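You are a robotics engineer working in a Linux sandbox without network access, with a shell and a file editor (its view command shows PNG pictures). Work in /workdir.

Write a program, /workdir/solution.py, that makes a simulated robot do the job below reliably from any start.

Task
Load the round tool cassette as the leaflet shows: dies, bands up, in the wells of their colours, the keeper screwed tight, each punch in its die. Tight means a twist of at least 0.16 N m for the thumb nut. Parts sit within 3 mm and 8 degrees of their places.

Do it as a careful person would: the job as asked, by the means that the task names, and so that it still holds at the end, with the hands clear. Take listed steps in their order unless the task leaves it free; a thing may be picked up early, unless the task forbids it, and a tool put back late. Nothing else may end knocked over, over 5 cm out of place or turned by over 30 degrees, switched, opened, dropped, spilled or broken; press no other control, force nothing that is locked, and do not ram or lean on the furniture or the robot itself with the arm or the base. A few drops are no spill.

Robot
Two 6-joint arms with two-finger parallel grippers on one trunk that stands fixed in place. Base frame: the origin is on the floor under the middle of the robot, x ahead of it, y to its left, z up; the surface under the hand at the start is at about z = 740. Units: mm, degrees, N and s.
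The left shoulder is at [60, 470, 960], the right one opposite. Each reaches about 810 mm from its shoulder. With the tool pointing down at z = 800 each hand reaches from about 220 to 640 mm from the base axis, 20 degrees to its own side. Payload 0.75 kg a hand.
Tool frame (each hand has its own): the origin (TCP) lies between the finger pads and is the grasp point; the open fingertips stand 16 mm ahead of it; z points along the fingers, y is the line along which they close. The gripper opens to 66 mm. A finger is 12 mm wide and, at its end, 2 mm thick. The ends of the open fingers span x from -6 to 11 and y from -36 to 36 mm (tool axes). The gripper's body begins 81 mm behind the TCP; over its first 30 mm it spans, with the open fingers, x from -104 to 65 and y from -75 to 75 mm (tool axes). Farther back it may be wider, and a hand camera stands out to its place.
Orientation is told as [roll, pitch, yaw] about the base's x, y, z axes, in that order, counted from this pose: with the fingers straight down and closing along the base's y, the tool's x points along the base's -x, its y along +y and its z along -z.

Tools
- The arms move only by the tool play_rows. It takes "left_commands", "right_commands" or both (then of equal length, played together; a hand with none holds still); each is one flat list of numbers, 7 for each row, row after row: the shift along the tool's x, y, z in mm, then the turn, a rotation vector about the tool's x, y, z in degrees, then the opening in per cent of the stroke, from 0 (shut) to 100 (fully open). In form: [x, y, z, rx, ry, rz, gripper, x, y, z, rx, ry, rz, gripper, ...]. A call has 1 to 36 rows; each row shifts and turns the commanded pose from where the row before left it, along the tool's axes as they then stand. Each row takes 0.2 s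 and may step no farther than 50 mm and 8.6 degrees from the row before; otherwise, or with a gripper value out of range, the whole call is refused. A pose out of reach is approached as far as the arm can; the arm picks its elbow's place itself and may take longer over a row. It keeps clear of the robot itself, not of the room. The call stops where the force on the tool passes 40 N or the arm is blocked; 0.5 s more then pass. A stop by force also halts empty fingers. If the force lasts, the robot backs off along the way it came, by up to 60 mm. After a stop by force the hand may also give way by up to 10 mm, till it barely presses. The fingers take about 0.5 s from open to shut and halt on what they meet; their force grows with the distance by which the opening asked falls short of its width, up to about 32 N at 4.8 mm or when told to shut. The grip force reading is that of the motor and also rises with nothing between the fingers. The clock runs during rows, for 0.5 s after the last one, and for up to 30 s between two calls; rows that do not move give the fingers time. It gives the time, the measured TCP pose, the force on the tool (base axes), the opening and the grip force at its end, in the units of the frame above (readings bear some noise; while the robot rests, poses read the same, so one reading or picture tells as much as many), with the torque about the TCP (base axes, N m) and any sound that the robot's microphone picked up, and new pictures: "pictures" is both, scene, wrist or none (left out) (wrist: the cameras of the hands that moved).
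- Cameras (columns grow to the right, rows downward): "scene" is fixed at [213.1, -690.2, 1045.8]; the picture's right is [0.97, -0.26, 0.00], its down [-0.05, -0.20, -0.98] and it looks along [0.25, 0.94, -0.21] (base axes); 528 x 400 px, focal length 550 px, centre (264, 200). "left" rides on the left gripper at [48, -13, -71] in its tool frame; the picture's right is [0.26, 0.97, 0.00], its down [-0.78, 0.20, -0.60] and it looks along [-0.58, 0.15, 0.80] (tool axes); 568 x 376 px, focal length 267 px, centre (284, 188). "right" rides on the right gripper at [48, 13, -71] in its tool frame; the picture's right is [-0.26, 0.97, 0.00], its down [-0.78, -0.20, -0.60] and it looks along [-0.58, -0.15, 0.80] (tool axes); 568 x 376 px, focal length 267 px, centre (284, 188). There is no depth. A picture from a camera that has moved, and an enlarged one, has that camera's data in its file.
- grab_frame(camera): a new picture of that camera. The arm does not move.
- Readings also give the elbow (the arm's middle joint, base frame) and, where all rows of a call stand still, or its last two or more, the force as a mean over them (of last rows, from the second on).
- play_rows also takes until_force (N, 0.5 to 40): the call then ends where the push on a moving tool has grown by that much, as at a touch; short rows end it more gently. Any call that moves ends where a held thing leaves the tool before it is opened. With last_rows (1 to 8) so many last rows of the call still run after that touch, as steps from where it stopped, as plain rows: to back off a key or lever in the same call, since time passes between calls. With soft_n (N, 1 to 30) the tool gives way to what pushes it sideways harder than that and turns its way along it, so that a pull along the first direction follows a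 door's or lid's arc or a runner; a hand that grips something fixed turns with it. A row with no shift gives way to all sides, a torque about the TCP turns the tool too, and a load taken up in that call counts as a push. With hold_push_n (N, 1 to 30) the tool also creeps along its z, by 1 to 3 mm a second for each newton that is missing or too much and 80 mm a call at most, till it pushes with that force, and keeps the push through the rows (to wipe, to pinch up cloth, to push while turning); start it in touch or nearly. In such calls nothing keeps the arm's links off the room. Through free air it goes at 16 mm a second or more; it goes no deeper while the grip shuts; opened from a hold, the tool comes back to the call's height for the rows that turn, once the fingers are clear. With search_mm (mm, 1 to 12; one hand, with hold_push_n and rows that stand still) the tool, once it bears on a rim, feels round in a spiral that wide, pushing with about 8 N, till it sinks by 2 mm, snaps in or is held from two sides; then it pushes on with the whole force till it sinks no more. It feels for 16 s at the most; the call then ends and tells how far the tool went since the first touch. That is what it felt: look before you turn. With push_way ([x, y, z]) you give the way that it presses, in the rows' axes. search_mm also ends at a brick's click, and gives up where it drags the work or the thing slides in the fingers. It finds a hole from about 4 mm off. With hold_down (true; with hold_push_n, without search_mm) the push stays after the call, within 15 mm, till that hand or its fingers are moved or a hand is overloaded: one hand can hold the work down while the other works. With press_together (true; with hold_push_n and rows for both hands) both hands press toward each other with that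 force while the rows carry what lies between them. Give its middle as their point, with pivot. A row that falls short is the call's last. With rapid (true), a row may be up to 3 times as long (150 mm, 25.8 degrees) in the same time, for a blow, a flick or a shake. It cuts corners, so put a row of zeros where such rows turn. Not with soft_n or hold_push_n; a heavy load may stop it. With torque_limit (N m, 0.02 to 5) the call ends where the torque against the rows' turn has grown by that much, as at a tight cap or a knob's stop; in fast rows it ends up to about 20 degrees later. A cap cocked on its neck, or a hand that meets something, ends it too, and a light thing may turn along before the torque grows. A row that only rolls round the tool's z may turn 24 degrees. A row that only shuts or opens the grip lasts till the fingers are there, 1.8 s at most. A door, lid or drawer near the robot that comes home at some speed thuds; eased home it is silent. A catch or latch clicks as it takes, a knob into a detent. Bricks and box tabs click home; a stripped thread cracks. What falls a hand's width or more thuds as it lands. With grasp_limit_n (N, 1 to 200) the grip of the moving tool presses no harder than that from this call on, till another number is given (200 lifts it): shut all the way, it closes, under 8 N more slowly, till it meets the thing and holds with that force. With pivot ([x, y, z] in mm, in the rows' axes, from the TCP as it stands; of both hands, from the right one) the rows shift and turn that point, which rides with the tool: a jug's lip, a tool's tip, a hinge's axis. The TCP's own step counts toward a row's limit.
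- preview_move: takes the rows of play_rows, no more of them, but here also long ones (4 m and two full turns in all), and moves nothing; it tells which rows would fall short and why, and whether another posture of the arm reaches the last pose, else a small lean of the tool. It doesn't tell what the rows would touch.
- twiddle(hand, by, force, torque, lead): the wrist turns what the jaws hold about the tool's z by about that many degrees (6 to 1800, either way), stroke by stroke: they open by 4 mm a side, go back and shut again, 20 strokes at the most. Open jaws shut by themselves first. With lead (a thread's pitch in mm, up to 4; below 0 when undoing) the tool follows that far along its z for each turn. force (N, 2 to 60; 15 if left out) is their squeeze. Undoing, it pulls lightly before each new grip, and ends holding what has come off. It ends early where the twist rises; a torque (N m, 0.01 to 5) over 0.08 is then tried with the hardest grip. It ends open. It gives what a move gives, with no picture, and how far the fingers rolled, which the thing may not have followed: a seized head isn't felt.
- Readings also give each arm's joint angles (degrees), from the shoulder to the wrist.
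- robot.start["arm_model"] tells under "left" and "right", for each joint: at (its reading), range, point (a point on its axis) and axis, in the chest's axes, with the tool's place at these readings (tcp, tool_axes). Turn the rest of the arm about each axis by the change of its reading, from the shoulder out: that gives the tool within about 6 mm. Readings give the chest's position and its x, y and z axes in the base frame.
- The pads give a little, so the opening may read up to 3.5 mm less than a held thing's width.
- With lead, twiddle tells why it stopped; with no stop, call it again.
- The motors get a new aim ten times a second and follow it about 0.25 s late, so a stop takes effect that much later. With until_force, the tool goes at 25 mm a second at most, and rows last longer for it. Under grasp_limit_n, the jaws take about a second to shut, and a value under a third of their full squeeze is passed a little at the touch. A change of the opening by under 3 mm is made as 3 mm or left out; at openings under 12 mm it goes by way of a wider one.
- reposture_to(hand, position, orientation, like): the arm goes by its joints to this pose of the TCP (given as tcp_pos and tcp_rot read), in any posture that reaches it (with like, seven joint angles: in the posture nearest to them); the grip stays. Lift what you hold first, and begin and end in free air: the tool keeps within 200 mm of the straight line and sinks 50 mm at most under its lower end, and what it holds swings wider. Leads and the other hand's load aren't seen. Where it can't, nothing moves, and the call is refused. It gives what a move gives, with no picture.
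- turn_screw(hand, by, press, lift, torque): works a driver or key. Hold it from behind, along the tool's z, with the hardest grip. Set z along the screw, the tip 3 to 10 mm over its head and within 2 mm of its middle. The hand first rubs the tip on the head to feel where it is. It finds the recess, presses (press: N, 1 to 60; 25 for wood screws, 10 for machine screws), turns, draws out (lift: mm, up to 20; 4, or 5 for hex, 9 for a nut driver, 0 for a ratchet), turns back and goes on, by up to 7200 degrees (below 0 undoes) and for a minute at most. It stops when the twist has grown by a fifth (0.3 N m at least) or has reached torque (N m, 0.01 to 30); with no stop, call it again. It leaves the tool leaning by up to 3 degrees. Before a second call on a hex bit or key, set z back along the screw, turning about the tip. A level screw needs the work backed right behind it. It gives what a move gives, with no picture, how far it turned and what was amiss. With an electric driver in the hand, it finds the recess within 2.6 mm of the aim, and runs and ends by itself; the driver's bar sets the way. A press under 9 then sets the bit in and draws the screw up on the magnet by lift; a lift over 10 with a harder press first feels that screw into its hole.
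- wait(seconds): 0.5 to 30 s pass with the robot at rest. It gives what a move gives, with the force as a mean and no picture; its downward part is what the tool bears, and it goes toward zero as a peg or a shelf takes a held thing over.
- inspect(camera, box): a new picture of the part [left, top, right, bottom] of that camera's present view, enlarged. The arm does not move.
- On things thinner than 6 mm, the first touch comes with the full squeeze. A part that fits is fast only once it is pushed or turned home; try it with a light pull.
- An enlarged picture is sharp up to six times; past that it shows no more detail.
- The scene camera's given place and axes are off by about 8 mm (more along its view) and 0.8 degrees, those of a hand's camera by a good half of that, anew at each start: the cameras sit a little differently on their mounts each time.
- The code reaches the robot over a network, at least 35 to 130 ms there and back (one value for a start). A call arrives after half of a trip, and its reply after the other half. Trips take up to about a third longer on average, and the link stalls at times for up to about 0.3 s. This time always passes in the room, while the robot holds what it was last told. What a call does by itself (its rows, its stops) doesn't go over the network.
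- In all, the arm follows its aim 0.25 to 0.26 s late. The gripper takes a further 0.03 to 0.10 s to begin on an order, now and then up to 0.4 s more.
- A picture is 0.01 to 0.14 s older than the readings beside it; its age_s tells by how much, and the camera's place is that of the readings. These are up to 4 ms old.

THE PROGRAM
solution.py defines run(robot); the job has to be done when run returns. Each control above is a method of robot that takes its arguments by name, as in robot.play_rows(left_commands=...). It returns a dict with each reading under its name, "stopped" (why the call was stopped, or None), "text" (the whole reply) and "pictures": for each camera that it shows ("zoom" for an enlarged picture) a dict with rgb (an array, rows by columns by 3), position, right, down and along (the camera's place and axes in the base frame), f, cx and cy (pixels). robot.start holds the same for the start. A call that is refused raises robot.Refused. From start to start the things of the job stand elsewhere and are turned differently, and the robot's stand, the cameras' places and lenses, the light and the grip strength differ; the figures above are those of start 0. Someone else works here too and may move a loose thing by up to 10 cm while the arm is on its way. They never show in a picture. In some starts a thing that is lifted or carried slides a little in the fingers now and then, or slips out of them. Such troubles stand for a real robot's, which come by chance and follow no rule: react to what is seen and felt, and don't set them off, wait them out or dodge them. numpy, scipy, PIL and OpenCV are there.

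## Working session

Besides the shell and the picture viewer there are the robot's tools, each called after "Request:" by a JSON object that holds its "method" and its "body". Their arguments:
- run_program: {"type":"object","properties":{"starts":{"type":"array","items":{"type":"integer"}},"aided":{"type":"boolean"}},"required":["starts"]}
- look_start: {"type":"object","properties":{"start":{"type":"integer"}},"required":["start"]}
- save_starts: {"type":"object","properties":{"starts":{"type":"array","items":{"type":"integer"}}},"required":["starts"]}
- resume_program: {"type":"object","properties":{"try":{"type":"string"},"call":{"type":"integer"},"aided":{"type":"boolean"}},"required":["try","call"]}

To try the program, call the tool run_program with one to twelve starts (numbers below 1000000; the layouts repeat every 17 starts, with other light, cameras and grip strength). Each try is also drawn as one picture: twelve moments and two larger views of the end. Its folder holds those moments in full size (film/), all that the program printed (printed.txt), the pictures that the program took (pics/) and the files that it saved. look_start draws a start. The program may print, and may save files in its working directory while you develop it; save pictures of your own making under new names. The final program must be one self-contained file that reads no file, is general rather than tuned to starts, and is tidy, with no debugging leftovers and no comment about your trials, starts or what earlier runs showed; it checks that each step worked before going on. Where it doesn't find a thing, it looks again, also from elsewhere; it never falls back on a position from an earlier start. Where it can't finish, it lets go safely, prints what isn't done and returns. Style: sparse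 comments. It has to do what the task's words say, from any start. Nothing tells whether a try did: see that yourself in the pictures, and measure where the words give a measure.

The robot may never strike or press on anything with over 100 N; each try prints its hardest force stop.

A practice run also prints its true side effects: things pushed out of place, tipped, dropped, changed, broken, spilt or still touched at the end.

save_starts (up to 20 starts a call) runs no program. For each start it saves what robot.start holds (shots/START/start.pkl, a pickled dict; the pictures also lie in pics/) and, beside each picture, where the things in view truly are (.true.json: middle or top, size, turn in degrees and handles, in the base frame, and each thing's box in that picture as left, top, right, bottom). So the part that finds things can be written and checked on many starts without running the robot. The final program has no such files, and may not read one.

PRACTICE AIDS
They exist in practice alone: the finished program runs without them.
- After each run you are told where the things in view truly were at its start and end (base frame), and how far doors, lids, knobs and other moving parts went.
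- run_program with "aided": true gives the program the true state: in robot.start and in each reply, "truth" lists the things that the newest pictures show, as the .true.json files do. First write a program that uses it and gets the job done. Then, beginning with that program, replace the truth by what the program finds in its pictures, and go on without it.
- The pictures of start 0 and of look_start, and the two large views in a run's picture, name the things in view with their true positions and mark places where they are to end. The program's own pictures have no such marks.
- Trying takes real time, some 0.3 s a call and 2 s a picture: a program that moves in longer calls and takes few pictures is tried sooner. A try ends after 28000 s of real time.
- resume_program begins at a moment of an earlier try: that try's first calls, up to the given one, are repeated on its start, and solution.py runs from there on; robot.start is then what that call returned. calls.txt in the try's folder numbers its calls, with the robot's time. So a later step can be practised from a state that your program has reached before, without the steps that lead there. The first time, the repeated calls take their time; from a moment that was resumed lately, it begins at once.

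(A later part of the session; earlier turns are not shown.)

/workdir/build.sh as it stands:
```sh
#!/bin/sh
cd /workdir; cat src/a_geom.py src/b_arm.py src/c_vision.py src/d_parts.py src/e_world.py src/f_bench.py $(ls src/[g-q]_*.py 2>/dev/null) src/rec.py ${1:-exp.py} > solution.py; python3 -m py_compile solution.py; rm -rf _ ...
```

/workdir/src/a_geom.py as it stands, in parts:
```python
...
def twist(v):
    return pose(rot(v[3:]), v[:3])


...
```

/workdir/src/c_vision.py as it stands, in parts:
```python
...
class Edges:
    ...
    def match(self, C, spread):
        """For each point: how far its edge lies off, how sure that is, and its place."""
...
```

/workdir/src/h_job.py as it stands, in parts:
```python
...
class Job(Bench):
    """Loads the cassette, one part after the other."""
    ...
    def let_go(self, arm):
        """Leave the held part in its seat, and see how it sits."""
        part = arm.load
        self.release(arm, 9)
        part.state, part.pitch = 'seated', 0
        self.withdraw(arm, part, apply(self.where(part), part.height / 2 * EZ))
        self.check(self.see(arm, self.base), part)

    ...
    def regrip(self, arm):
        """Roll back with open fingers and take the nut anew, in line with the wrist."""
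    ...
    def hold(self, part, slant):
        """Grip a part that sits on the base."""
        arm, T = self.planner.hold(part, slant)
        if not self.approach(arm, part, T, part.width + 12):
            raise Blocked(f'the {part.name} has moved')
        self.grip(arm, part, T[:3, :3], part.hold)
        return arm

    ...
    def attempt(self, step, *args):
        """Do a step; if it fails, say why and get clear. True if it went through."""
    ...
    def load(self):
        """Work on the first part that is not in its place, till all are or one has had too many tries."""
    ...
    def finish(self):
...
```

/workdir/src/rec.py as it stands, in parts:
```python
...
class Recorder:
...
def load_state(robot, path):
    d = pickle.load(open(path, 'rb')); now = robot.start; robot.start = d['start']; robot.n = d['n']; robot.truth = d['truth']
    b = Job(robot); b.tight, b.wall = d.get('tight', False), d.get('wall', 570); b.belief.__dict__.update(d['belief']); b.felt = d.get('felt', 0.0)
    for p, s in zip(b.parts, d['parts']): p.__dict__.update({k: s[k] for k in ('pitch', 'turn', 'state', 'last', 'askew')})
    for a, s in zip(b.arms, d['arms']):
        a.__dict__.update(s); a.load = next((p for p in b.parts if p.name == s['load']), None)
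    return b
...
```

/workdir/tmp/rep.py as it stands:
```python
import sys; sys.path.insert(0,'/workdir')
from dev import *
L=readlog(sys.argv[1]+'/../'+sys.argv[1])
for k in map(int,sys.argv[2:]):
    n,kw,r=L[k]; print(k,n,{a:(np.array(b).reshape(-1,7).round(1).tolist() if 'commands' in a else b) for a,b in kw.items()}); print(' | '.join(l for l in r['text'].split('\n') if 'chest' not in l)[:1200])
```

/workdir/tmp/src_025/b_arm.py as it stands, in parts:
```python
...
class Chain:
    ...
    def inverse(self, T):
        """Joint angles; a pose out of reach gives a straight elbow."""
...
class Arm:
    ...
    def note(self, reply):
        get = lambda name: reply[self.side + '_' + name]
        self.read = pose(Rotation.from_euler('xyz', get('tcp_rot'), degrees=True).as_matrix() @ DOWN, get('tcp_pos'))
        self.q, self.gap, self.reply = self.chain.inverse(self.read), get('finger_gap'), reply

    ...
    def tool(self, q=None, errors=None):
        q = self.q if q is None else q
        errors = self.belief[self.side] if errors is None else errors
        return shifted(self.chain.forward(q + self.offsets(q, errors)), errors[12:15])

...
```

```bash
cd /workdir && python3 tmp/rep.py 027_start10 282 291 | cut -c1-700; sed -n 283,296p runs/027_start10/calls.txt | cut -c1-200; cat > tmp/e_twist.py <<'E'
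import numpy as np
from scipy.spatial.transform import Rotation as R
def run(robot):
    side='left'
    def show(tag,r):
        z=(R.from_euler('xyz',r[side+'_tcp_rot'],degrees=True).as_matrix()@np.diag([-1,1,-1]))[:,2]
        print(tag,'tw %.3f'%-np.dot(r[side+'_torque'],z),'q',r[side+'_joint angles'][-1],'gap',r[side+'_finger_gap'],'F',r[side+'_finger_force'],r[side+'_force'],r.get('stopped'))
    def look():
        r=robot.grab_frame(camera=side); t={x['name']:x for x in r['truth']}
        print('   nut',t['thumb nut']['yaw'],t['thumb nut']['centre'],'base',t['cassette base']['yaw'])
    def roll(step,n,**kw):
        r=robot.play_rows(**{side+'_commands':[0,0,0,0,0,step,0]*n},**kw); show(f'roll {step}x{n}',r)
    show('start',robot.start); look()
    for s in (0.5,1,2,4,8): show(f'wait {s}',robot.wait(seconds=s))
    look()
    roll(8,3); show('wait',robot.wait(seconds=1)); look()
    roll(23,2); show('wait',robot.wait(seconds=1)); look()
    r=robot.twiddle(hand=side,by=90,force=60,torque=0.5,lead=1.25); print(r['text'][:600]); show('twiddle',r); look()
    r=robot.twiddle(hand=side,by=90,force=60,torque=0.17,lead=1.25); print(r['text'][:600]); show('twiddle',r); look()
E
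cp tmp/e_twist.py solution.py
```

```text
282 play_rows {'left_commands': [[0.0, 0.0, 0.0, 0.0, 0.0, 0.0, 0.0], [0.0, 0.0, 0.0, 0.0, 0.0, 0.0, 0.0]]}
clock: 444.3 | left_tcp_pos: [348.5, 138.5, 806.0] | left_tcp_rot: [2.1, -0.7, -56.5] | left_force: [1.8, -1.2, 7.7] | left_mean force: [1.04, -2.14, 7.11] | left_torque: [0.35, 0.15, 0.02] | left_finger_gap: 29.1 | left_finger_force: 24.2 | left_joint angles: [49.9, 29.7, 0.0, 98.4, -2.6, 51.0, -5.1] | left_elbow: [189.0, 317.0, 1191.0] | right_tcp_pos: [256.0, -436.0, 1093.6] | right_tcp_rot: [3.4, -2.2, 26.2] | right_force: [0.8, -0.1, 0.0] | right_mean force: [-0.06, 0.37, 0.24] | right_torque: [0.0, -0.05, -0.01] | right_finger_gap: 46.2 | right_finger_force: 0.1 | right_joint angles: [5.8, -30.5, 0.0, 112.1, 4.0, 97.6, -20.0] | right_elbow: [-41.0, -479.9, 1248.8] | left joints allow a
291 play_rows {'left_commands': [[0.0, 0.0, 0.0, 0.0, -0.0, 2.5, 0.0], [0.0, 0.0, 0.0, 0.0, 0.0, 0.0, 0.0]]}
clock: 453.2 | left_tcp_pos: [348.4, 138.8, 805.2] | left_tcp_rot: [2.4, 0.3, -78.4] | left_force: [1.7, -0.9, 5.5] | left_torque: [0.16, 0.13, 0.2] | left_finger_gap: 29.1 | left_finger_force: 23.8 | left_joint angles: [50.0, 29.8, 0.0, 98.5, -2.9, 50.9, -26.6] | left_elbow: [189.0, 315.8, 1191.1] | right_tcp_pos: [256.0, -436.0, 1093.6] | right_tcp_rot: [3.4, -2.2, 26.2] | right_force: [0.7, -0.4, 0.0] | right_torque: [0.01, 0.02, -0.01] | right_finger_gap: 46.2 | right_finger_force: 0.1 | right_joint angles: [5.8, -30.5, 0.0, 112.1, 4.0, 97.6, -20.0] | right_elbow: [-41.0, -479.9, 1248.8] | left joints allow a turn about the tool's z of: [140.0, -200.0]
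283 445.3 s play_rows
284 446.3 s play_rows
285 447.2 s play_rows
286 448.3 s play_rows
287 449.2 s play_rows
288 450.2 s play_rows
289 451.2 s play_rows
290 452.2 s play_rows
291 453.2 s play_rows
292 454.0 s play_rows
293 455.1 s play_rows
294 457.1 s play_rows
295 457.2 s inspect
296 461.7 s play_rows
```

Request:
{"method": "resume_program", "body": {"try": "027_start10", "call": 291, "aided": true}}

```text
start 10: the program ran to its end; ended at 523 s after 17 calls; force stops 0; side effects: none; picture: runs/028_start10/film.png
truly, at the start (base frame, mm): cassette base middle [349.0, 143.0, 769.0], turned -10.0 degrees; red upsetting die middle [416.0, 282.0, 753.0], turned -108.0 degrees; red upsetting punch middle [583.0, 161.0, 771.0], turned 6.0 degrees; yellow hexagon die middle [499.0, 262.0, 753.0], turned 17.0 degrees; yellow hexagon punch middle [646.0, 128.0, 771.0], turned 156.0 degrees; blue piercing die middle [520.0, 109.0, 753.0], turned 134.0 degrees; blue piercing punch middle [455.0, 63.0, 771.0], turned 49.0 degrees; keeper disc middle [349.0, -121.0, 748.0], turned 104.0 degrees; thumb nut middle [456.0, -18.0, 748.0], turned -76.0 degrees; punch stand middle [560.0, -35.0, 752.0], turned -90.0 degrees; carbide segment middle [395.0, -287.0, 754.0], turned 110.0 degrees; carbide segment middle [460.0, -287.0, 754.0], turned -110.0 degrees; carbide segment middle [395.0, -345.0, 754.0], turned -10.0 degrees; carbide segment middle [525.0, -287.0, 754.0], turned 40.0 degrees; carbide segment middle [460.0, -345.0, 754.0], turned 10.0 degrees; carbide segment middle [525.0, -345.0, 754.0], turned 175.0 degrees
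truly, at the end (base frame, mm): cassette base middle [333.0, 153.0, 769.0], turned -14.0 degrees; red upsetting die middle [341.0, 185.0, 759.0], turned -161.0 degrees; red upsetting punch middle [583.0, 161.0, 771.0], turned 6.0 degrees; yellow hexagon die middle [302.0, 144.0, 759.0], turned 74.0 degrees; yellow hexagon punch middle [646.0, 128.0, 771.0], turned 156.0 degrees; blue piercing die middle [357.0, 130.0, 759.0], turned 137.0 degrees; blue piercing punch middle [455.0, 63.0, 771.0], turned 49.0 degrees; keeper disc middle [333.0, 153.0, 780.0], turned 107.0 degrees; thumb nut middle [333.0, 153.0, 797.0], turned -45.0 degrees; punch stand middle [560.0, -35.0, 752.0], turned -90.0 degrees; carbide segment middle [395.0, -345.0, 754.0], turned -10.0 degrees; carbide segment middle [395.0, -287.0, 754.0], turned 110.0 degrees; flanged casing middle [465.0, -470.0, 757.0], turned -90.0 degrees; carbide segment middle [460.0, -345.0, 754.0], turned 10.0 degrees; carbide segment middle [460.0, -287.0, 754.0], turned -110.0 degrees; leaflet middle [783.0, 80.0, 873.0], turned -94.0 degrees
start tw 0.212 q -26.6 gap 29.1 F 23.9 [1.0, -1.0, 6.7] None
   nut -40.0 [348.0, 143.0, 797.0] base -10.0
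wait 0.5 tw 0.074 q -27.2 gap 29.1 F 23.6 [1.7, -2.9, 7.3] None
wait 1 tw 0.127 q -27.2 gap 29.1 F 24.1 [0.6, -2.5, 8.1] None
wait 2 tw 0.089 q -27.3 gap 29.1 F 23.8 [1.0, -1.3, 8.3] None
wait 4 tw 0.053 q -27.4 gap 29.1 F 23.7 [-0.2, -1.2, 7.1] None
wait 8 tw 0.095 q -27.4 gap 29.1 F 23.9 [0.0, -0.6, 6.6] None
   nut -40.0 [348.0, 143.0, 797.0] base -10.0
roll 8x3 tw 0.155 q -50.8 gap 29.4 F 23.6 [-1.2, 0.7, 5.1] None
wait tw 0.169 q -51.0 gap 29.1 F 24.1 [-1.2, 0.6, 6.5] None
   nut -40.0 [348.0, 143.0, 797.0] base -10.0
roll 23x2 tw 0.236 q -96.4 gap 29.4 F 23.9 [0.8, 0.3, 3.3] None
wait tw 0.129 q -97.1 gap 29.1 F 23.2 [0.5, 0.6, 4.1] None
   nut -41.0 [348.0, 143.0, 797.0] base -10.0
clock: 520.5
left_tcp_pos: [352.4, 130.2, 791.3]
left_tcp_rot: [-2.7, 0.6, 139.8]
left_force: [-0.6, 0.2, 2.5]
left_mean force: [-0.53, 0.76, 2.62]
left_torque: [0.22, 0.22, 0.06]
left_finger_gap: 0.0
left_finger_force: 19.3
left_joint angles: [50.5, 33.1, 0.0, 95.7, -3.5, 51.1, -167.5]
left_elbow: [196.0, 305.2, 1179.1]
right_tcp_pos: [256.2, -436.1, 1093.5]
right_tcp_rot: [3.4, -2.2, 26.2]
right_force: [0.3, 0.3, 0.3]
right_mean force: [-0.05, 0.16, -0.07]
right_torque: [-0.03, -0.03, 0.02]
right_finger_gap: 46.2
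right_finger_force: 0.1
right_joint angles: [5.8, -30.5, 0.0, 112.1, 4.0, 97.6,
twiddle tw 0.045 q -167.5 gap 0.0 F 19.3 [-0.6, 0.2, 2.5] the grip shut on nothing
   nut -45.0 [333.0, 153.0, 797.0] base -14.0
clock: 522.6
left_tcp_pos: [352.4, 130.2, 791.2]
left_tcp_rot: [-2.7, 0.6, 139.8]
left_force: [-0.2, 0.9, 2.5]
left_mean force: [-0.75, 0.8, 2.51]
left_torque: [0.23, 0.19, 0.05]
left_finger_gap: 0.0
left_finger_force: 18.6
left_joint angles: [50.5, 33.1, 0.0, 95.7, -3.5, 51.1, -167.5]
left_elbow: [196.0, 305.2, 1179.1]
right_tcp_pos: [256.2, -436.1, 1093.5]
right_tcp_rot: [3.4, -2.2, 26.2]
right_force: [-0.1, -0.6, 0.1]
right_mean force: [0.07, -0.08, 0.07]
right_torque: [0.0, 0.0, 0.02]
right_finger_gap: 46.2
right_finger_force: 0.1
right_joint angles: [5.8, -30.5, 0.0, 112.1, 4.0, 97.6, -20
twiddle tw 0.036 q -167.5 gap 0.0 F 18.6 [-0.2, 0.9, 2.5] the jaws are shut, and hold nothing
   nut -45.0 [333.0, 153.0, 797.0] base -14.0
```

```bash
cd /workdir && ls runs/027_start10/state_*; cat exp2.py; cat > exp2.py <<'E'


def run(robot):
    job = load_state(Recorder(robot), '/workdir/runs/027_start10/state_295.pkl')
    arm = job.hold(job.nut, 0)
    job.nut.state, job.nut.askew = 'askew', arm.tool() @ arm.grasp
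    for step in (2.0, 5, 12, 23):
        job.regrip(arm)
        t = job.robot.truth
        print('step', step, 'nut', t['thumb nut']['yaw'], t['cassette base']['yaw'])
        for limit in (0.14, 0.17, 0.2, 0.23, 0.26, 0.3):
            q = arm.q[5]; t0 = arm.twist()
            free = arm.roll(arm.chain.inverse(arm.aim)[5] + (23.9 if step < 20 else 46), step, torque_limit=limit)
            print('  ', limit, 'before %.2f' % t0, 'free' if free else 'STOP', 'turned %.1f' % (arm.q[5] - q), 'twist %.2f' % arm.twist(), arm.gap, (arm.reply['stopped'] or '')[:100])
            arm.note(job.robot.wait(seconds=3.0))
    job.let_go(arm)
    print('nut', t['thumb nut']['yaw'], t['cassette base']['yaw'])
E
./build.sh exp2.py
```

```text
runs/027_start10/state_032.pkl
runs/027_start10/state_041.pkl
runs/027_start10/state_058.pkl
runs/027_start10/state_066.pkl
runs/027_start10/state_086.pkl
runs/027_start10/state_094.pkl
runs/027_start10/state_107.pkl
runs/027_start10/state_126.pkl
runs/027_start10/state_137.pkl
runs/027_start10/state_154.pkl
runs/027_start10/state_174.pkl
runs/027_start10/state_184.pkl
runs/027_start10/state_275.pkl
runs/027_start10/state_295.pkl
runs/027_start10/state_303.pkl
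runs/027_start10/state_323.pkl
runs/027_start10/state_331.pkl
runs/027_start10/state_346.pkl
runs/027_start10/state_354.pkl
runs/027_start10/state_367.pkl


def run(robot):
    job = load_state(Recorder(robot), '/workdir/runs/025_start22/state_229.pkl')
    job.load()
    job.finish()
```

Request:
{"method": "resume_program", "body": {"try": "027_start10", "call": 295, "aided": true}}

```text
start 10: the program crashed; ended at 542 s after 39 calls; force stops 0; side effects: cas nut is still touched; picture: runs/029_start10/film.png
truly, at the start (base frame, mm): cassette base middle [349.0, 143.0, 769.0], turned -10.0 degrees; red upsetting die middle [416.0, 282.0, 753.0], turned -108.0 degrees; red upsetting punch middle [583.0, 161.0, 771.0], turned 6.0 degrees; yellow hexagon die middle [499.0, 262.0, 753.0], turned 17.0 degrees; yellow hexagon punch middle [646.0, 128.0, 771.0], turned 156.0 degrees; blue piercing die middle [520.0, 109.0, 753.0], turned 134.0 degrees; blue piercing punch middle [455.0, 63.0, 771.0], turned 49.0 degrees; keeper disc middle [349.0, -121.0, 748.0], turned 104.0 degrees; thumb nut middle [456.0, -18.0, 748.0], turned -76.0 degrees; punch stand middle [560.0, -35.0, 752.0], turned -90.0 degrees; carbide segment middle [395.0, -287.0, 754.0], turned 110.0 degrees; carbide segment middle [460.0, -287.0, 754.0], turned -110.0 degrees; carbide segment middle [395.0, -345.0, 754.0], turned -10.0 degrees; carbide segment middle [525.0, -287.0, 754.0], turned 40.0 degrees; carbide segment middle [460.0, -345.0, 754.0], turned 10.0 degrees; carbide segment middle [525.0, -345.0, 754.0], turned 175.0 degrees
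truly, at the end (base frame, mm): cassette base middle [355.0, 147.0, 769.0], turned -11.0 degrees; red upsetting die middle [362.0, 179.0, 759.0], turned -158.0 degrees; red upsetting punch middle [583.0, 161.0, 771.0], turned 6.0 degrees; yellow hexagon die middle [324.0, 136.0, 759.0], turned 77.0 degrees; yellow hexagon punch middle [646.0, 128.0, 771.0], turned 156.0 degrees; blue piercing die middle [380.0, 125.0, 759.0], turned 138.0 degrees; blue piercing punch middle [455.0, 63.0, 771.0], turned 49.0 degrees; keeper disc middle [355.0, 147.0, 780.0], turned 108.0 degrees; thumb nut middle [355.0, 147.0, 797.0], turned -43.0 degrees; punch stand middle [560.0, -35.0, 752.0], turned -90.0 degrees; carbide segment middle [395.0, -345.0, 754.0], turned -10.0 degrees; carbide segment middle [395.0, -287.0, 754.0], turned 110.0 degrees; flanged casing middle [465.0, -470.0, 757.0], turned -90.0 degrees; carbide segment middle [460.0, -345.0, 754.0], turned 10.0 degrees; carbide segment middle [460.0, -287.0, 754.0], turned -110.0 degrees; clamp ring middle [465.0, -595.0, 748.0], turned -70.0 degrees
step 2.0 nut -40.0 -10.0
   0.14 before -0.02 STOP turned 19.1 twist -0.08 29.1 stopped in row 11 (left hand): the torque grew by the amount asked; the commanded pose is now the me
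   0.17 before -0.11 free turned 22.4 twist 0.19 29.1 
   0.2 before 0.18 free turned 24.0 twist 0.18 29.1 
   0.23 before 0.20 free turned 23.8 twist 0.14 29.4 
   0.26 before 0.18 free turned 23.7 twist 0.21 29.4 
   0.3 before 0.22 free turned 23.5 twist 0.22 29.1 
step 5 nut -40.0 -10.0
   0.14 before -0.00 STOP turned 18.8 twist -0.15 29.1 stopped in row 5 (left hand): the torque grew by the amount asked; the commanded pose is now the mea
   0.17 before -0.06 STOP turned 10.2 twist -0.16 28.8 stopped in row 4 (left hand): the torque grew by the amount asked; the commanded pose is now the mea
   0.2 before -0.12 free turned 23.1 twist 0.05 26.9 
Traceback (most recent call last):
  File "solution.py", line 1966, in run
    free = arm.roll(arm.chain.inverse(arm.aim)[5] + (23.9 if step < 20 else 46), step, torque_limit=limit)
  File "solution.py", line 344, in roll
    self.send([self.aim @ pose(rot(EZ * by * min(k, n) / n)) for k in range(1, n + 2)], **options)
    ~~~~~~~~~^^^^^^^^^^^^^^^^^^^^^^^^^^^^^^^^^^^^^^^^^^^^^^^^^^^^^^^^^^^^^^^^^^^^^^^^^^^^^^^^^^^^^
  File "solution.py", line 277, in send
    raise Blocked(f"{self.side} hand: {self.reply['stopped'] or 'out of reach'}")
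<run_path>.Blocked: left hand: stopped in row 6 (left hand): the held thing left the tool; the commanded pose is now the measured one
```

```bash
cd /workdir && python3 tmp/rep.py 027_start10 247 248 | cut -c1-200;  python3 tmp/rep.py 027_start106 186 187 | cut -c1-200; cat > solution.py <<'E'
import numpy as np
from scipy.spatial.transform import Rotation as R
def run(robot):
    side='left'
    def tw(r):
        z=(R.from_euler('xyz',r[side+'_tcp_rot'],degrees=True).as_matrix()@np.diag([-1,1,-1]))[:,2]
        return -np.dot(r[side+'_torque'],z)
    def look():
        r=robot.grab_frame(camera=side); t={x['name']:x for x in r['truth']}
        return t['thumb nut']['yaw']-t['cassette base']['yaw'], t['cassette base']['yaw']
    def roll(step,n,**kw):
        return robot.play_rows(**{side+'_commands':[0,0,0,0,0,step,0]*n},**kw)
    q0=robot.start[side+'_joint angles'][-1]; print(q0,look())
    r=roll(5,10); cmd=q0-50
    for k in range(26):
        r=roll(1.5,1); cmd-=1.5
        w=robot.wait(seconds=0.5)
        print('cmd %.1f lag %.1f tw %.2f | lag %.1f tw %.2f'%(cmd,r[side+'_joint angles'][-1]-cmd,tw(r),w[side+'_joint angles'][-1]-cmd,tw(w)),look(),r[side+'_finger_gap'])
    for step,n in ((5,3),(12,2),(23,1)):
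        r=roll(step,n); cmd-=step*n
        print('fast',step,'lag %.1f tw %.2f'%(r[side+'_joint angles'][-1]-cmd,tw(r)),look(),r[side+'_finger_gap'])
E
```

```text
247 play_rows {'left_commands': [[0.0, 0.0, 0.0, 0.0, 0.0, 0.0, 0.0], [0.0, 0.0, 0.0, 0.0, 0.0, 0.0, 0.0]]}
clock: 401.8 | left_tcp_pos: [348.7, 138.3, 803.3] | left_tcp_rot: [-2.2, 0.2, 109.0] | left_force: [3.3, -2.4, -0.2] | left_mean force: [1.97, -2.14, -0.49] | left_torque: [0.19, 0.09, -0.06] | left_
248 play_rows {'left_commands': [[0.0, 0.0, 0.0, 0.0, -0.0, 4.6, 0.0], [0.0, 0.0, 0.0, 0.0, -0.0, 4.6, 0.0], [0.0, 0.0, 0.0, 0.0, -0.0, 4.6, 0.0], [0.0, 0.0, 0.0, 0.0, -0.0, 4.6, 0.0], [0.0, 0.0, 0.0,
clock: 407.5 | left_tcp_pos: [348.5, 138.4, 803.3] | left_tcp_rot: [-0.5, -2.2, 30.5] | left_force: [-1.8, 2.1, 0.1] | left_torque: [-0.34, -0.15, -0.14] | left_finger_gap: 29.4 | left_finger_force: 2
186 play_rows {'left_commands': [[0.0, 0.0, 0.0, 0.0, 0.0, 0.0, 0.0], [0.0, 0.0, 0.0, 0.0, 0.0, 0.0, 0.0]]}
clock: 292.7 | left_tcp_pos: [399.5, 104.4, 806.2] | left_tcp_rot: [0.1, 0.0, 113.5] | left_force: [-0.3, 0.7, -0.2] | left_mean force: [0.45, 0.4, 0.2] | left_torque: [0.02, 0.21, 0.01] | left_finger
187 play_rows {'left_commands': [[0.0, 0.0, 0.0, 0.0, 0.0, 4.6, 0.0], [0.0, 0.0, 0.0, 0.0, 0.0, 4.6, 0.0], [0.0, 0.0, 0.0, 0.0, 0.0, 4.6, 0.0], [0.0, 0.0, 0.0, 0.0, 0.0, 4.6, 0.0], [0.0, 0.0, 0.0, 0.0
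clock: 298.2 | left_tcp_pos: [400.3, 104.1, 806.1] | left_tcp_rot: [-0.2, 0.0, 38.4] | left_force: [-0.1, 0.3, 0.9] | left_torque: [0.09, -0.01, -0.36] | left_finger_gap: 29.0 | left_finger_force: 29.
```

Request:
{"method": "resume_program", "body": {"try": "027_start10", "call": 247, "aided": true}}

```text
start 10: the program ran to its end; ended at 458 s after 86 calls; force stops 0; side effects: cas nut is still touched; picture: runs/030_start10/film.png
truly, at the start (base frame, mm): cassette base middle [349.0, 143.0, 769.0], turned -10.0 degrees; red upsetting die middle [416.0, 282.0, 753.0], turned -108.0 degrees; red upsetting punch middle [583.0, 161.0, 771.0], turned 6.0 degrees; yellow hexagon die middle [499.0, 262.0, 753.0], turned 17.0 degrees; yellow hexagon punch middle [646.0, 128.0, 771.0], turned 156.0 degrees; blue piercing die middle [520.0, 109.0, 753.0], turned 134.0 degrees; blue piercing punch middle [455.0, 63.0, 771.0], turned 49.0 degrees; keeper disc middle [349.0, -121.0, 748.0], turned 104.0 degrees; thumb nut middle [456.0, -18.0, 748.0], turned -76.0 degrees; punch stand middle [560.0, -35.0, 752.0], turned -90.0 degrees; carbide segment middle [395.0, -287.0, 754.0], turned 110.0 degrees; carbide segment middle [460.0, -287.0, 754.0], turned -110.0 degrees; carbide segment middle [395.0, -345.0, 754.0], turned -10.0 degrees; carbide segment middle [525.0, -287.0, 754.0], turned 40.0 degrees; carbide segment middle [460.0, -345.0, 754.0], turned 10.0 degrees; carbide segment middle [525.0, -345.0, 754.0], turned 175.0 degrees
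truly, at the end (base frame, mm): cassette base middle [353.0, 139.0, 769.0], turned -14.0 degrees; red upsetting die middle [361.0, 171.0, 759.0], turned -161.0 degrees; red upsetting punch middle [583.0, 161.0, 771.0], turned 6.0 degrees; yellow hexagon die middle [321.0, 130.0, 759.0], turned 74.0 degrees; yellow hexagon punch middle [646.0, 128.0, 771.0], turned 156.0 degrees; blue piercing punch middle [455.0, 63.0, 771.0], turned 49.0 degrees; keeper disc middle [353.0, 139.0, 780.0], turned 105.0 degrees; thumb nut middle [353.0, 139.0, 797.0], turned -47.0 degrees; punch stand middle [560.0, -35.0, 752.0], turned -90.0 degrees; carbide segment middle [395.0, -345.0, 754.0], turned -10.0 degrees; carbide segment middle [395.0, -287.0, 754.0], turned 110.0 degrees; flanged casing middle [465.0, -470.0, 757.0], turned -90.0 degrees; carbide segment middle [460.0, -345.0, 754.0], turned 10.0 degrees; carbide segment middle [460.0, -287.0, 754.0], turned -110.0 degrees; clamp ring middle [465.0, -595.0, 748.0], turned -70.0 degrees; leaflet middle [783.0, 80.0, 873.0], turned -94.0 degrees
160.4 (54.0, -9.0)
cmd 108.9 lag 0.2 tw 0.03 | lag 0.1 tw 0.01 (3.0, -9.0) 29.4
cmd 107.4 lag 0.5 tw -0.00 | lag 0.2 tw -0.03 (2.0, -9.0) 29.1
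cmd 105.9 lag 0.3 tw 0.01 | lag 0.2 tw 0.03 (0.0, -9.0) 29.1
cmd 104.4 lag 0.6 tw 0.05 | lag 0.6 tw 0.04 (-1.0, -9.0) 29.1
cmd 102.9 lag 0.1 tw 0.04 | lag 0.0 tw -0.00 (-3.0, -9.0) 29.1
cmd 101.4 lag 0.7 tw 0.09 | lag 0.7 tw 0.08 (-4.0, -9.0) 29.1
cmd 99.9 lag 0.3 tw 0.01 | lag 0.2 tw 0.11 (-6.0, -9.0) 29.1
cmd 98.4 lag 0.3 tw -0.01 | lag 0.3 tw -0.01 (-7.0, -9.0) 29.1
cmd 96.9 lag 0.4 tw 0.04 | lag 0.3 tw 0.01 (-8.0, -9.0) 29.1
cmd 95.4 lag 0.4 tw -0.00 | lag 0.4 tw -0.03 (-10.0, -9.0) 29.1
cmd 93.9 lag 0.7 tw 0.07 | lag 0.7 tw 0.09 (-11.0, -9.0) 29.1
cmd 92.4 lag 0.2 tw 0.01 | lag 0.2 tw -0.02 (-13.0, -9.0) 29.1
cmd 90.9 lag 0.8 tw 0.05 | lag 0.3 tw 0.05 (-14.0, -9.0) 29.1
cmd 89.4 lag 0.6 tw 0.09 | lag 0.6 tw 0.19 (-15.0, -9.0) 29.1
cmd 87.9 lag 0.5 tw 0.09 | lag 0.4 tw 0.10 (-17.0, -9.0) 29.1
cmd 86.4 lag 0.9 tw 0.09 | lag 0.7 tw 0.08 (-18.0, -9.0) 29.1
cmd 84.9 lag 0.7 tw 0.11 | lag 0.6 tw 0.10 (-20.0, -9.0) 29.1
cmd 83.4 lag 0.7 tw 0.09 | lag 0.6 tw 0.12 (-21.0, -9.0) 29.1
cmd 81.9 lag 0.9 tw 0.13 | lag 0.6 tw 0.08 (-21.0, -9.0) 29.4
cmd 80.4 lag 1.3 tw 0.23 | lag 1.3 tw 0.26 (-22.0, -9.0) 29.4
cmd 78.9 lag 0.7 tw 0.15 | lag 0.7 tw 0.12 (-22.0, -9.0) 29.4
cmd 77.4 lag 1.2 tw 0.17 | lag 0.7 tw 0.14 (-22.0, -9.0) 29.4
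cmd 75.9 lag 0.7 tw 0.11 | lag 0.4 tw 0.05 (-22.0, -9.0) 29.1
cmd 74.4 lag 1.3 tw 0.22 | lag 1.2 tw 0.21 (-23.0, -9.0) 29.1
cmd 72.9 lag 0.6 tw 0.16 | lag 0.5 tw 0.14 (-24.0, -9.0) 29.1
cmd 71.4 lag 1.3 tw 0.27 | lag 1.3 tw 0.28 (-24.0, -9.0) 29.1
fast 5 lag 1.1 tw 0.17 (-27.0, -9.0) 29.1
fast 12 lag 1.3 tw 0.16 (-34.0, -11.0) 28.8
fast 23 lag 1.2 tw 0.15 (-33.0, -14.0) 26.6
```

Request:
{"method": "resume_program", "body": {"try": "027_start106", "call": 186, "aided": true}}

```text
start 106: the program ran to its end; ended at 347 s after 86 calls; force stops 0; side effects: cas nut is still touched; picture: runs/031_start106/film.png
truly, at the start (base frame, mm): cassette base middle [401.0, 104.0, 769.0], turned -89.0 degrees; red upsetting die middle [529.0, 75.0, 753.0], turned -174.0 degrees; red upsetting punch middle [448.0, -17.0, 771.0], turned 141.0 degrees; yellow hexagon die middle [283.0, 75.0, 753.0], turned 157.0 degrees; yellow hexagon punch middle [518.0, -137.0, 771.0], turned 41.0 degrees; blue piercing die middle [479.0, 358.0, 753.0], turned 135.0 degrees; blue piercing punch middle [548.0, 246.0, 771.0], turned 57.0 degrees; keeper disc middle [356.0, -49.0, 748.0], turned 87.0 degrees; thumb nut middle [334.0, 247.0, 748.0], turned 169.0 degrees; punch stand middle [510.0, -35.0, 752.0], turned -90.0 degrees; carbide segment middle [345.0, -287.0, 754.0], turned 110.0 degrees; carbide segment middle [410.0, -287.0, 754.0], turned -110.0 degrees; carbide segment middle [345.0, -345.0, 754.0], turned -10.0 degrees; carbide segment middle [475.0, -287.0, 754.0], turned 40.0 degrees
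truly, at the end (base frame, mm): cassette base middle [407.0, 100.0, 769.0], turned -100.0 degrees; red upsetting die middle [439.0, 94.0, 759.0], turned -148.0 degrees; red upsetting punch middle [448.0, -17.0, 771.0], turned 141.0 degrees; yellow hexagon die middle [395.0, 131.0, 759.0], turned 170.0 degrees; yellow hexagon punch middle [518.0, -137.0, 771.0], turned 41.0 degrees; blue piercing die middle [385.0, 75.0, 759.0], turned 58.0 degrees; blue piercing punch middle [548.0, 246.0, 771.0], turned 57.0 degrees; keeper disc middle [407.0, 100.0, 780.0], turned 140.0 degrees; thumb nut middle [407.0, 100.0, 797.0], turned 148.0 degrees; punch stand middle [510.0, -35.0, 752.0], turned -90.0 degrees; leaflet middle [729.0, 129.0, 873.0], turned -87.0 degrees; carbide segment middle [345.0, -345.0, 754.0], turned -10.0 degrees; flanged casing middle [415.0, -470.0, 757.0], turned -90.0 degrees; carbide segment middle [410.0, -345.0, 754.0], turned 10.0 degrees; carbide segment middle [345.0, -287.0, 754.0], turned 110.0 degrees; carbide segment middle [410.0, -287.0, 754.0], turned -110.0 degrees
160.5 (-26.0, -90.0)
cmd 109.0 lag 0.7 tw 0.10 | lag 0.7 tw 0.11 (-77.0, -90.0) 29.0
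cmd 107.5 lag 0.5 tw 0.11 | lag 0.5 tw 0.09 (-78.0, -90.0) 29.0
cmd 106.0 lag 0.4 tw 0.08 | lag 0.3 tw 0.10 (-80.0, -90.0) 29.0
cmd 104.5 lag 0.4 tw 0.02 | lag 0.3 tw 0.07 (-81.0, -90.0) 29.0
cmd 103.0 lag 0.6 tw 0.10 | lag 0.5 tw 0.09 (-83.0, -90.0) 29.0
cmd 101.5 lag 0.5 tw 0.07 | lag 0.5 tw 0.08 (-84.0, -90.0) 29.0
cmd 100.0 lag 0.4 tw 0.03 | lag 0.4 tw 0.01 (-86.0, -90.0) 29.0
cmd 98.5 lag 0.5 tw 0.11 | lag 0.4 tw 0.13 (-87.0, -90.0) 29.0
cmd 97.0 lag 0.6 tw 0.12 | lag 0.5 tw 0.13 (-89.0, -90.0) 29.0
cmd 95.5 lag 0.6 tw 0.13 | lag 0.6 tw 0.15 (-90.0, -90.0) 29.0
cmd 94.0 lag 0.8 tw 0.15 | lag 0.7 tw 0.18 (269.0, -90.0) 29.0
cmd 92.5 lag 1.0 tw 0.17 | lag 0.9 tw 0.15 (268.0, -90.0) 29.0
cmd 91.0 lag 1.0 tw 0.20 | lag 0.9 tw 0.18 (266.0, -90.0) 29.0
cmd 89.5 lag 0.8 tw 0.20 | lag 0.7 tw 0.18 (264.0, -90.0) 29.0
cmd 88.0 lag 1.2 tw 0.26 | lag 1.2 tw 0.19 (264.0, -90.0) 29.0
cmd 86.5 lag 1.3 tw 0.25 | lag 1.2 tw 0.23 (262.0, -90.0) 29.0
cmd 85.0 lag 1.2 tw 0.33 | lag 1.2 tw 0.28 (261.0, -90.0) 29.0
cmd 83.5 lag 1.3 tw 0.27 | lag 1.3 tw 0.29 (259.0, -90.0) 29.0
cmd 82.0 lag 1.4 tw 0.27 | lag 1.3 tw 0.27 (258.0, -90.0) 29.0
cmd 80.5 lag 1.3 tw 0.28 | lag 0.9 tw 0.18 (257.0, -90.0) 29.0
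cmd 79.0 lag 1.2 tw 0.30 | lag 1.2 tw 0.31 (256.0, -90.0) 29.0
cmd 77.5 lag 1.6 tw 0.30 | lag 1.5 tw 0.30 (255.0, -90.0) 29.0
cmd 76.0 lag 1.4 tw 0.29 | lag 1.4 tw 0.29 (254.0, -90.0) 29.0
cmd 74.5 lag 1.7 tw 0.40 | lag 1.0 tw 0.21 (254.0, -91.0) 29.0
cmd 73.0 lag 1.3 tw 0.30 | lag 1.2 tw 0.29 (253.0, -91.0) 29.0
cmd 71.5 lag 1.6 tw 0.33 | lag 1.6 tw 0.29 (252.0, -91.0) 29.0
fast 5 lag 1.4 tw 0.33 (248.0, -93.0) 29.0
fast 12 lag 1.2 tw 0.22 (248.0, -97.0) 28.0
fast 23 lag 1.7 tw 0.26 (248.0, -100.0) 24.8
```

```bash
cd /workdir && cat > final.py <<'E'
import re, glob
names = ['a_geom', 'b_arm', 'c_vision', 'd_parts', 'e_world', 'f_bench', 'g_find', 'g_plan', 'h_job']
text = '\n\n\n'.join(open(f'src/{n}.py').read().strip('\n') for n in names)
text = ''.join(l for l in (text + '\n').splitlines(True) if not re.match(r'\s*(log|dump|tell|save_state)\(', l))
text += '''

def run(robot):
    job = Job(robot)
    job.attempt(job.begin)
    job.load()
    job.finish()
'''
compile(text, 'solution.py', 'exec')
open('solution.py', 'w').write(text)
print(len(text.splitlines()), 'lines; longest', max(map(len, text.splitlines())))
E
python3 final.py; python3 -m pyflakes solution.py 2>&1 | head; python3 - <<'E'
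import ast,re,collections
src=open('/workdir/solution.py').read(); t=ast.parse(src)
names=collections.Counter()
for n in ast.walk(t):
    if isinstance(n,ast.Name) and isinstance(n.ctx,ast.Load): names[n.id]+=1
    if isinstance(n,ast.Attribute) and isinstance(n.ctx,ast.Load): names[n.attr]+=1
for n in ast.walk(t):
    if isinstance(n,(ast.FunctionDef,ast.ClassDef)) and not names[n.name] and not n.name.startswith('__'): print('unused def',n.name)
    if isinstance(n,ast.Attribute) and isinstance(n.ctx,ast.Store) and not names[n.attr]: print('unused attr',n.attr,n.lineno)
    if isinstance(n,ast.FunctionDef):
        st={x.id for x in ast.walk(n) if isinstance(x,ast.Name) and isinstance(x.ctx,ast.Store)}|{a.arg for a in n.args.args}
        ld={x.id for x in ast.walk(n) if isinstance(x,ast.Name) and isinstance(x.ctx,ast.Load)}
        for v in st-ld-{'_'}: print('unused var',n.name,v)
for n in t.body:
    if isinstance(n,ast.Assign):
        for x in ast.walk(n.targets[0]):
            if isinstance(x,ast.Name) and not names[x.id]: print('unused const',x.id)
print([ (i+1,len(l)) for i,l in enumerate(src.split('\n')) if len(l)>125])
E
grep -n "log\b\|dump\|truth\|pickle\|open(" solution.py
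```

```text
1877 lines; longest 128
python3.13: No module named pyflakes
unused def run
unused var seat self
unused var in_camera self
unused var fit_tilted self
unused var ways self
unused var distinct self
unused var grips self
unused var lookout self
unused var shut self
unused var rise self
unused var slipping self
unused var release self
unused var hover self
[(551, 128), (1214, 126), (1234, 127), (1464, 128)]
```

```bash
cd /workdir && ./build.sh && cp -r src tmp/src_031
```

```text
(no output)
```

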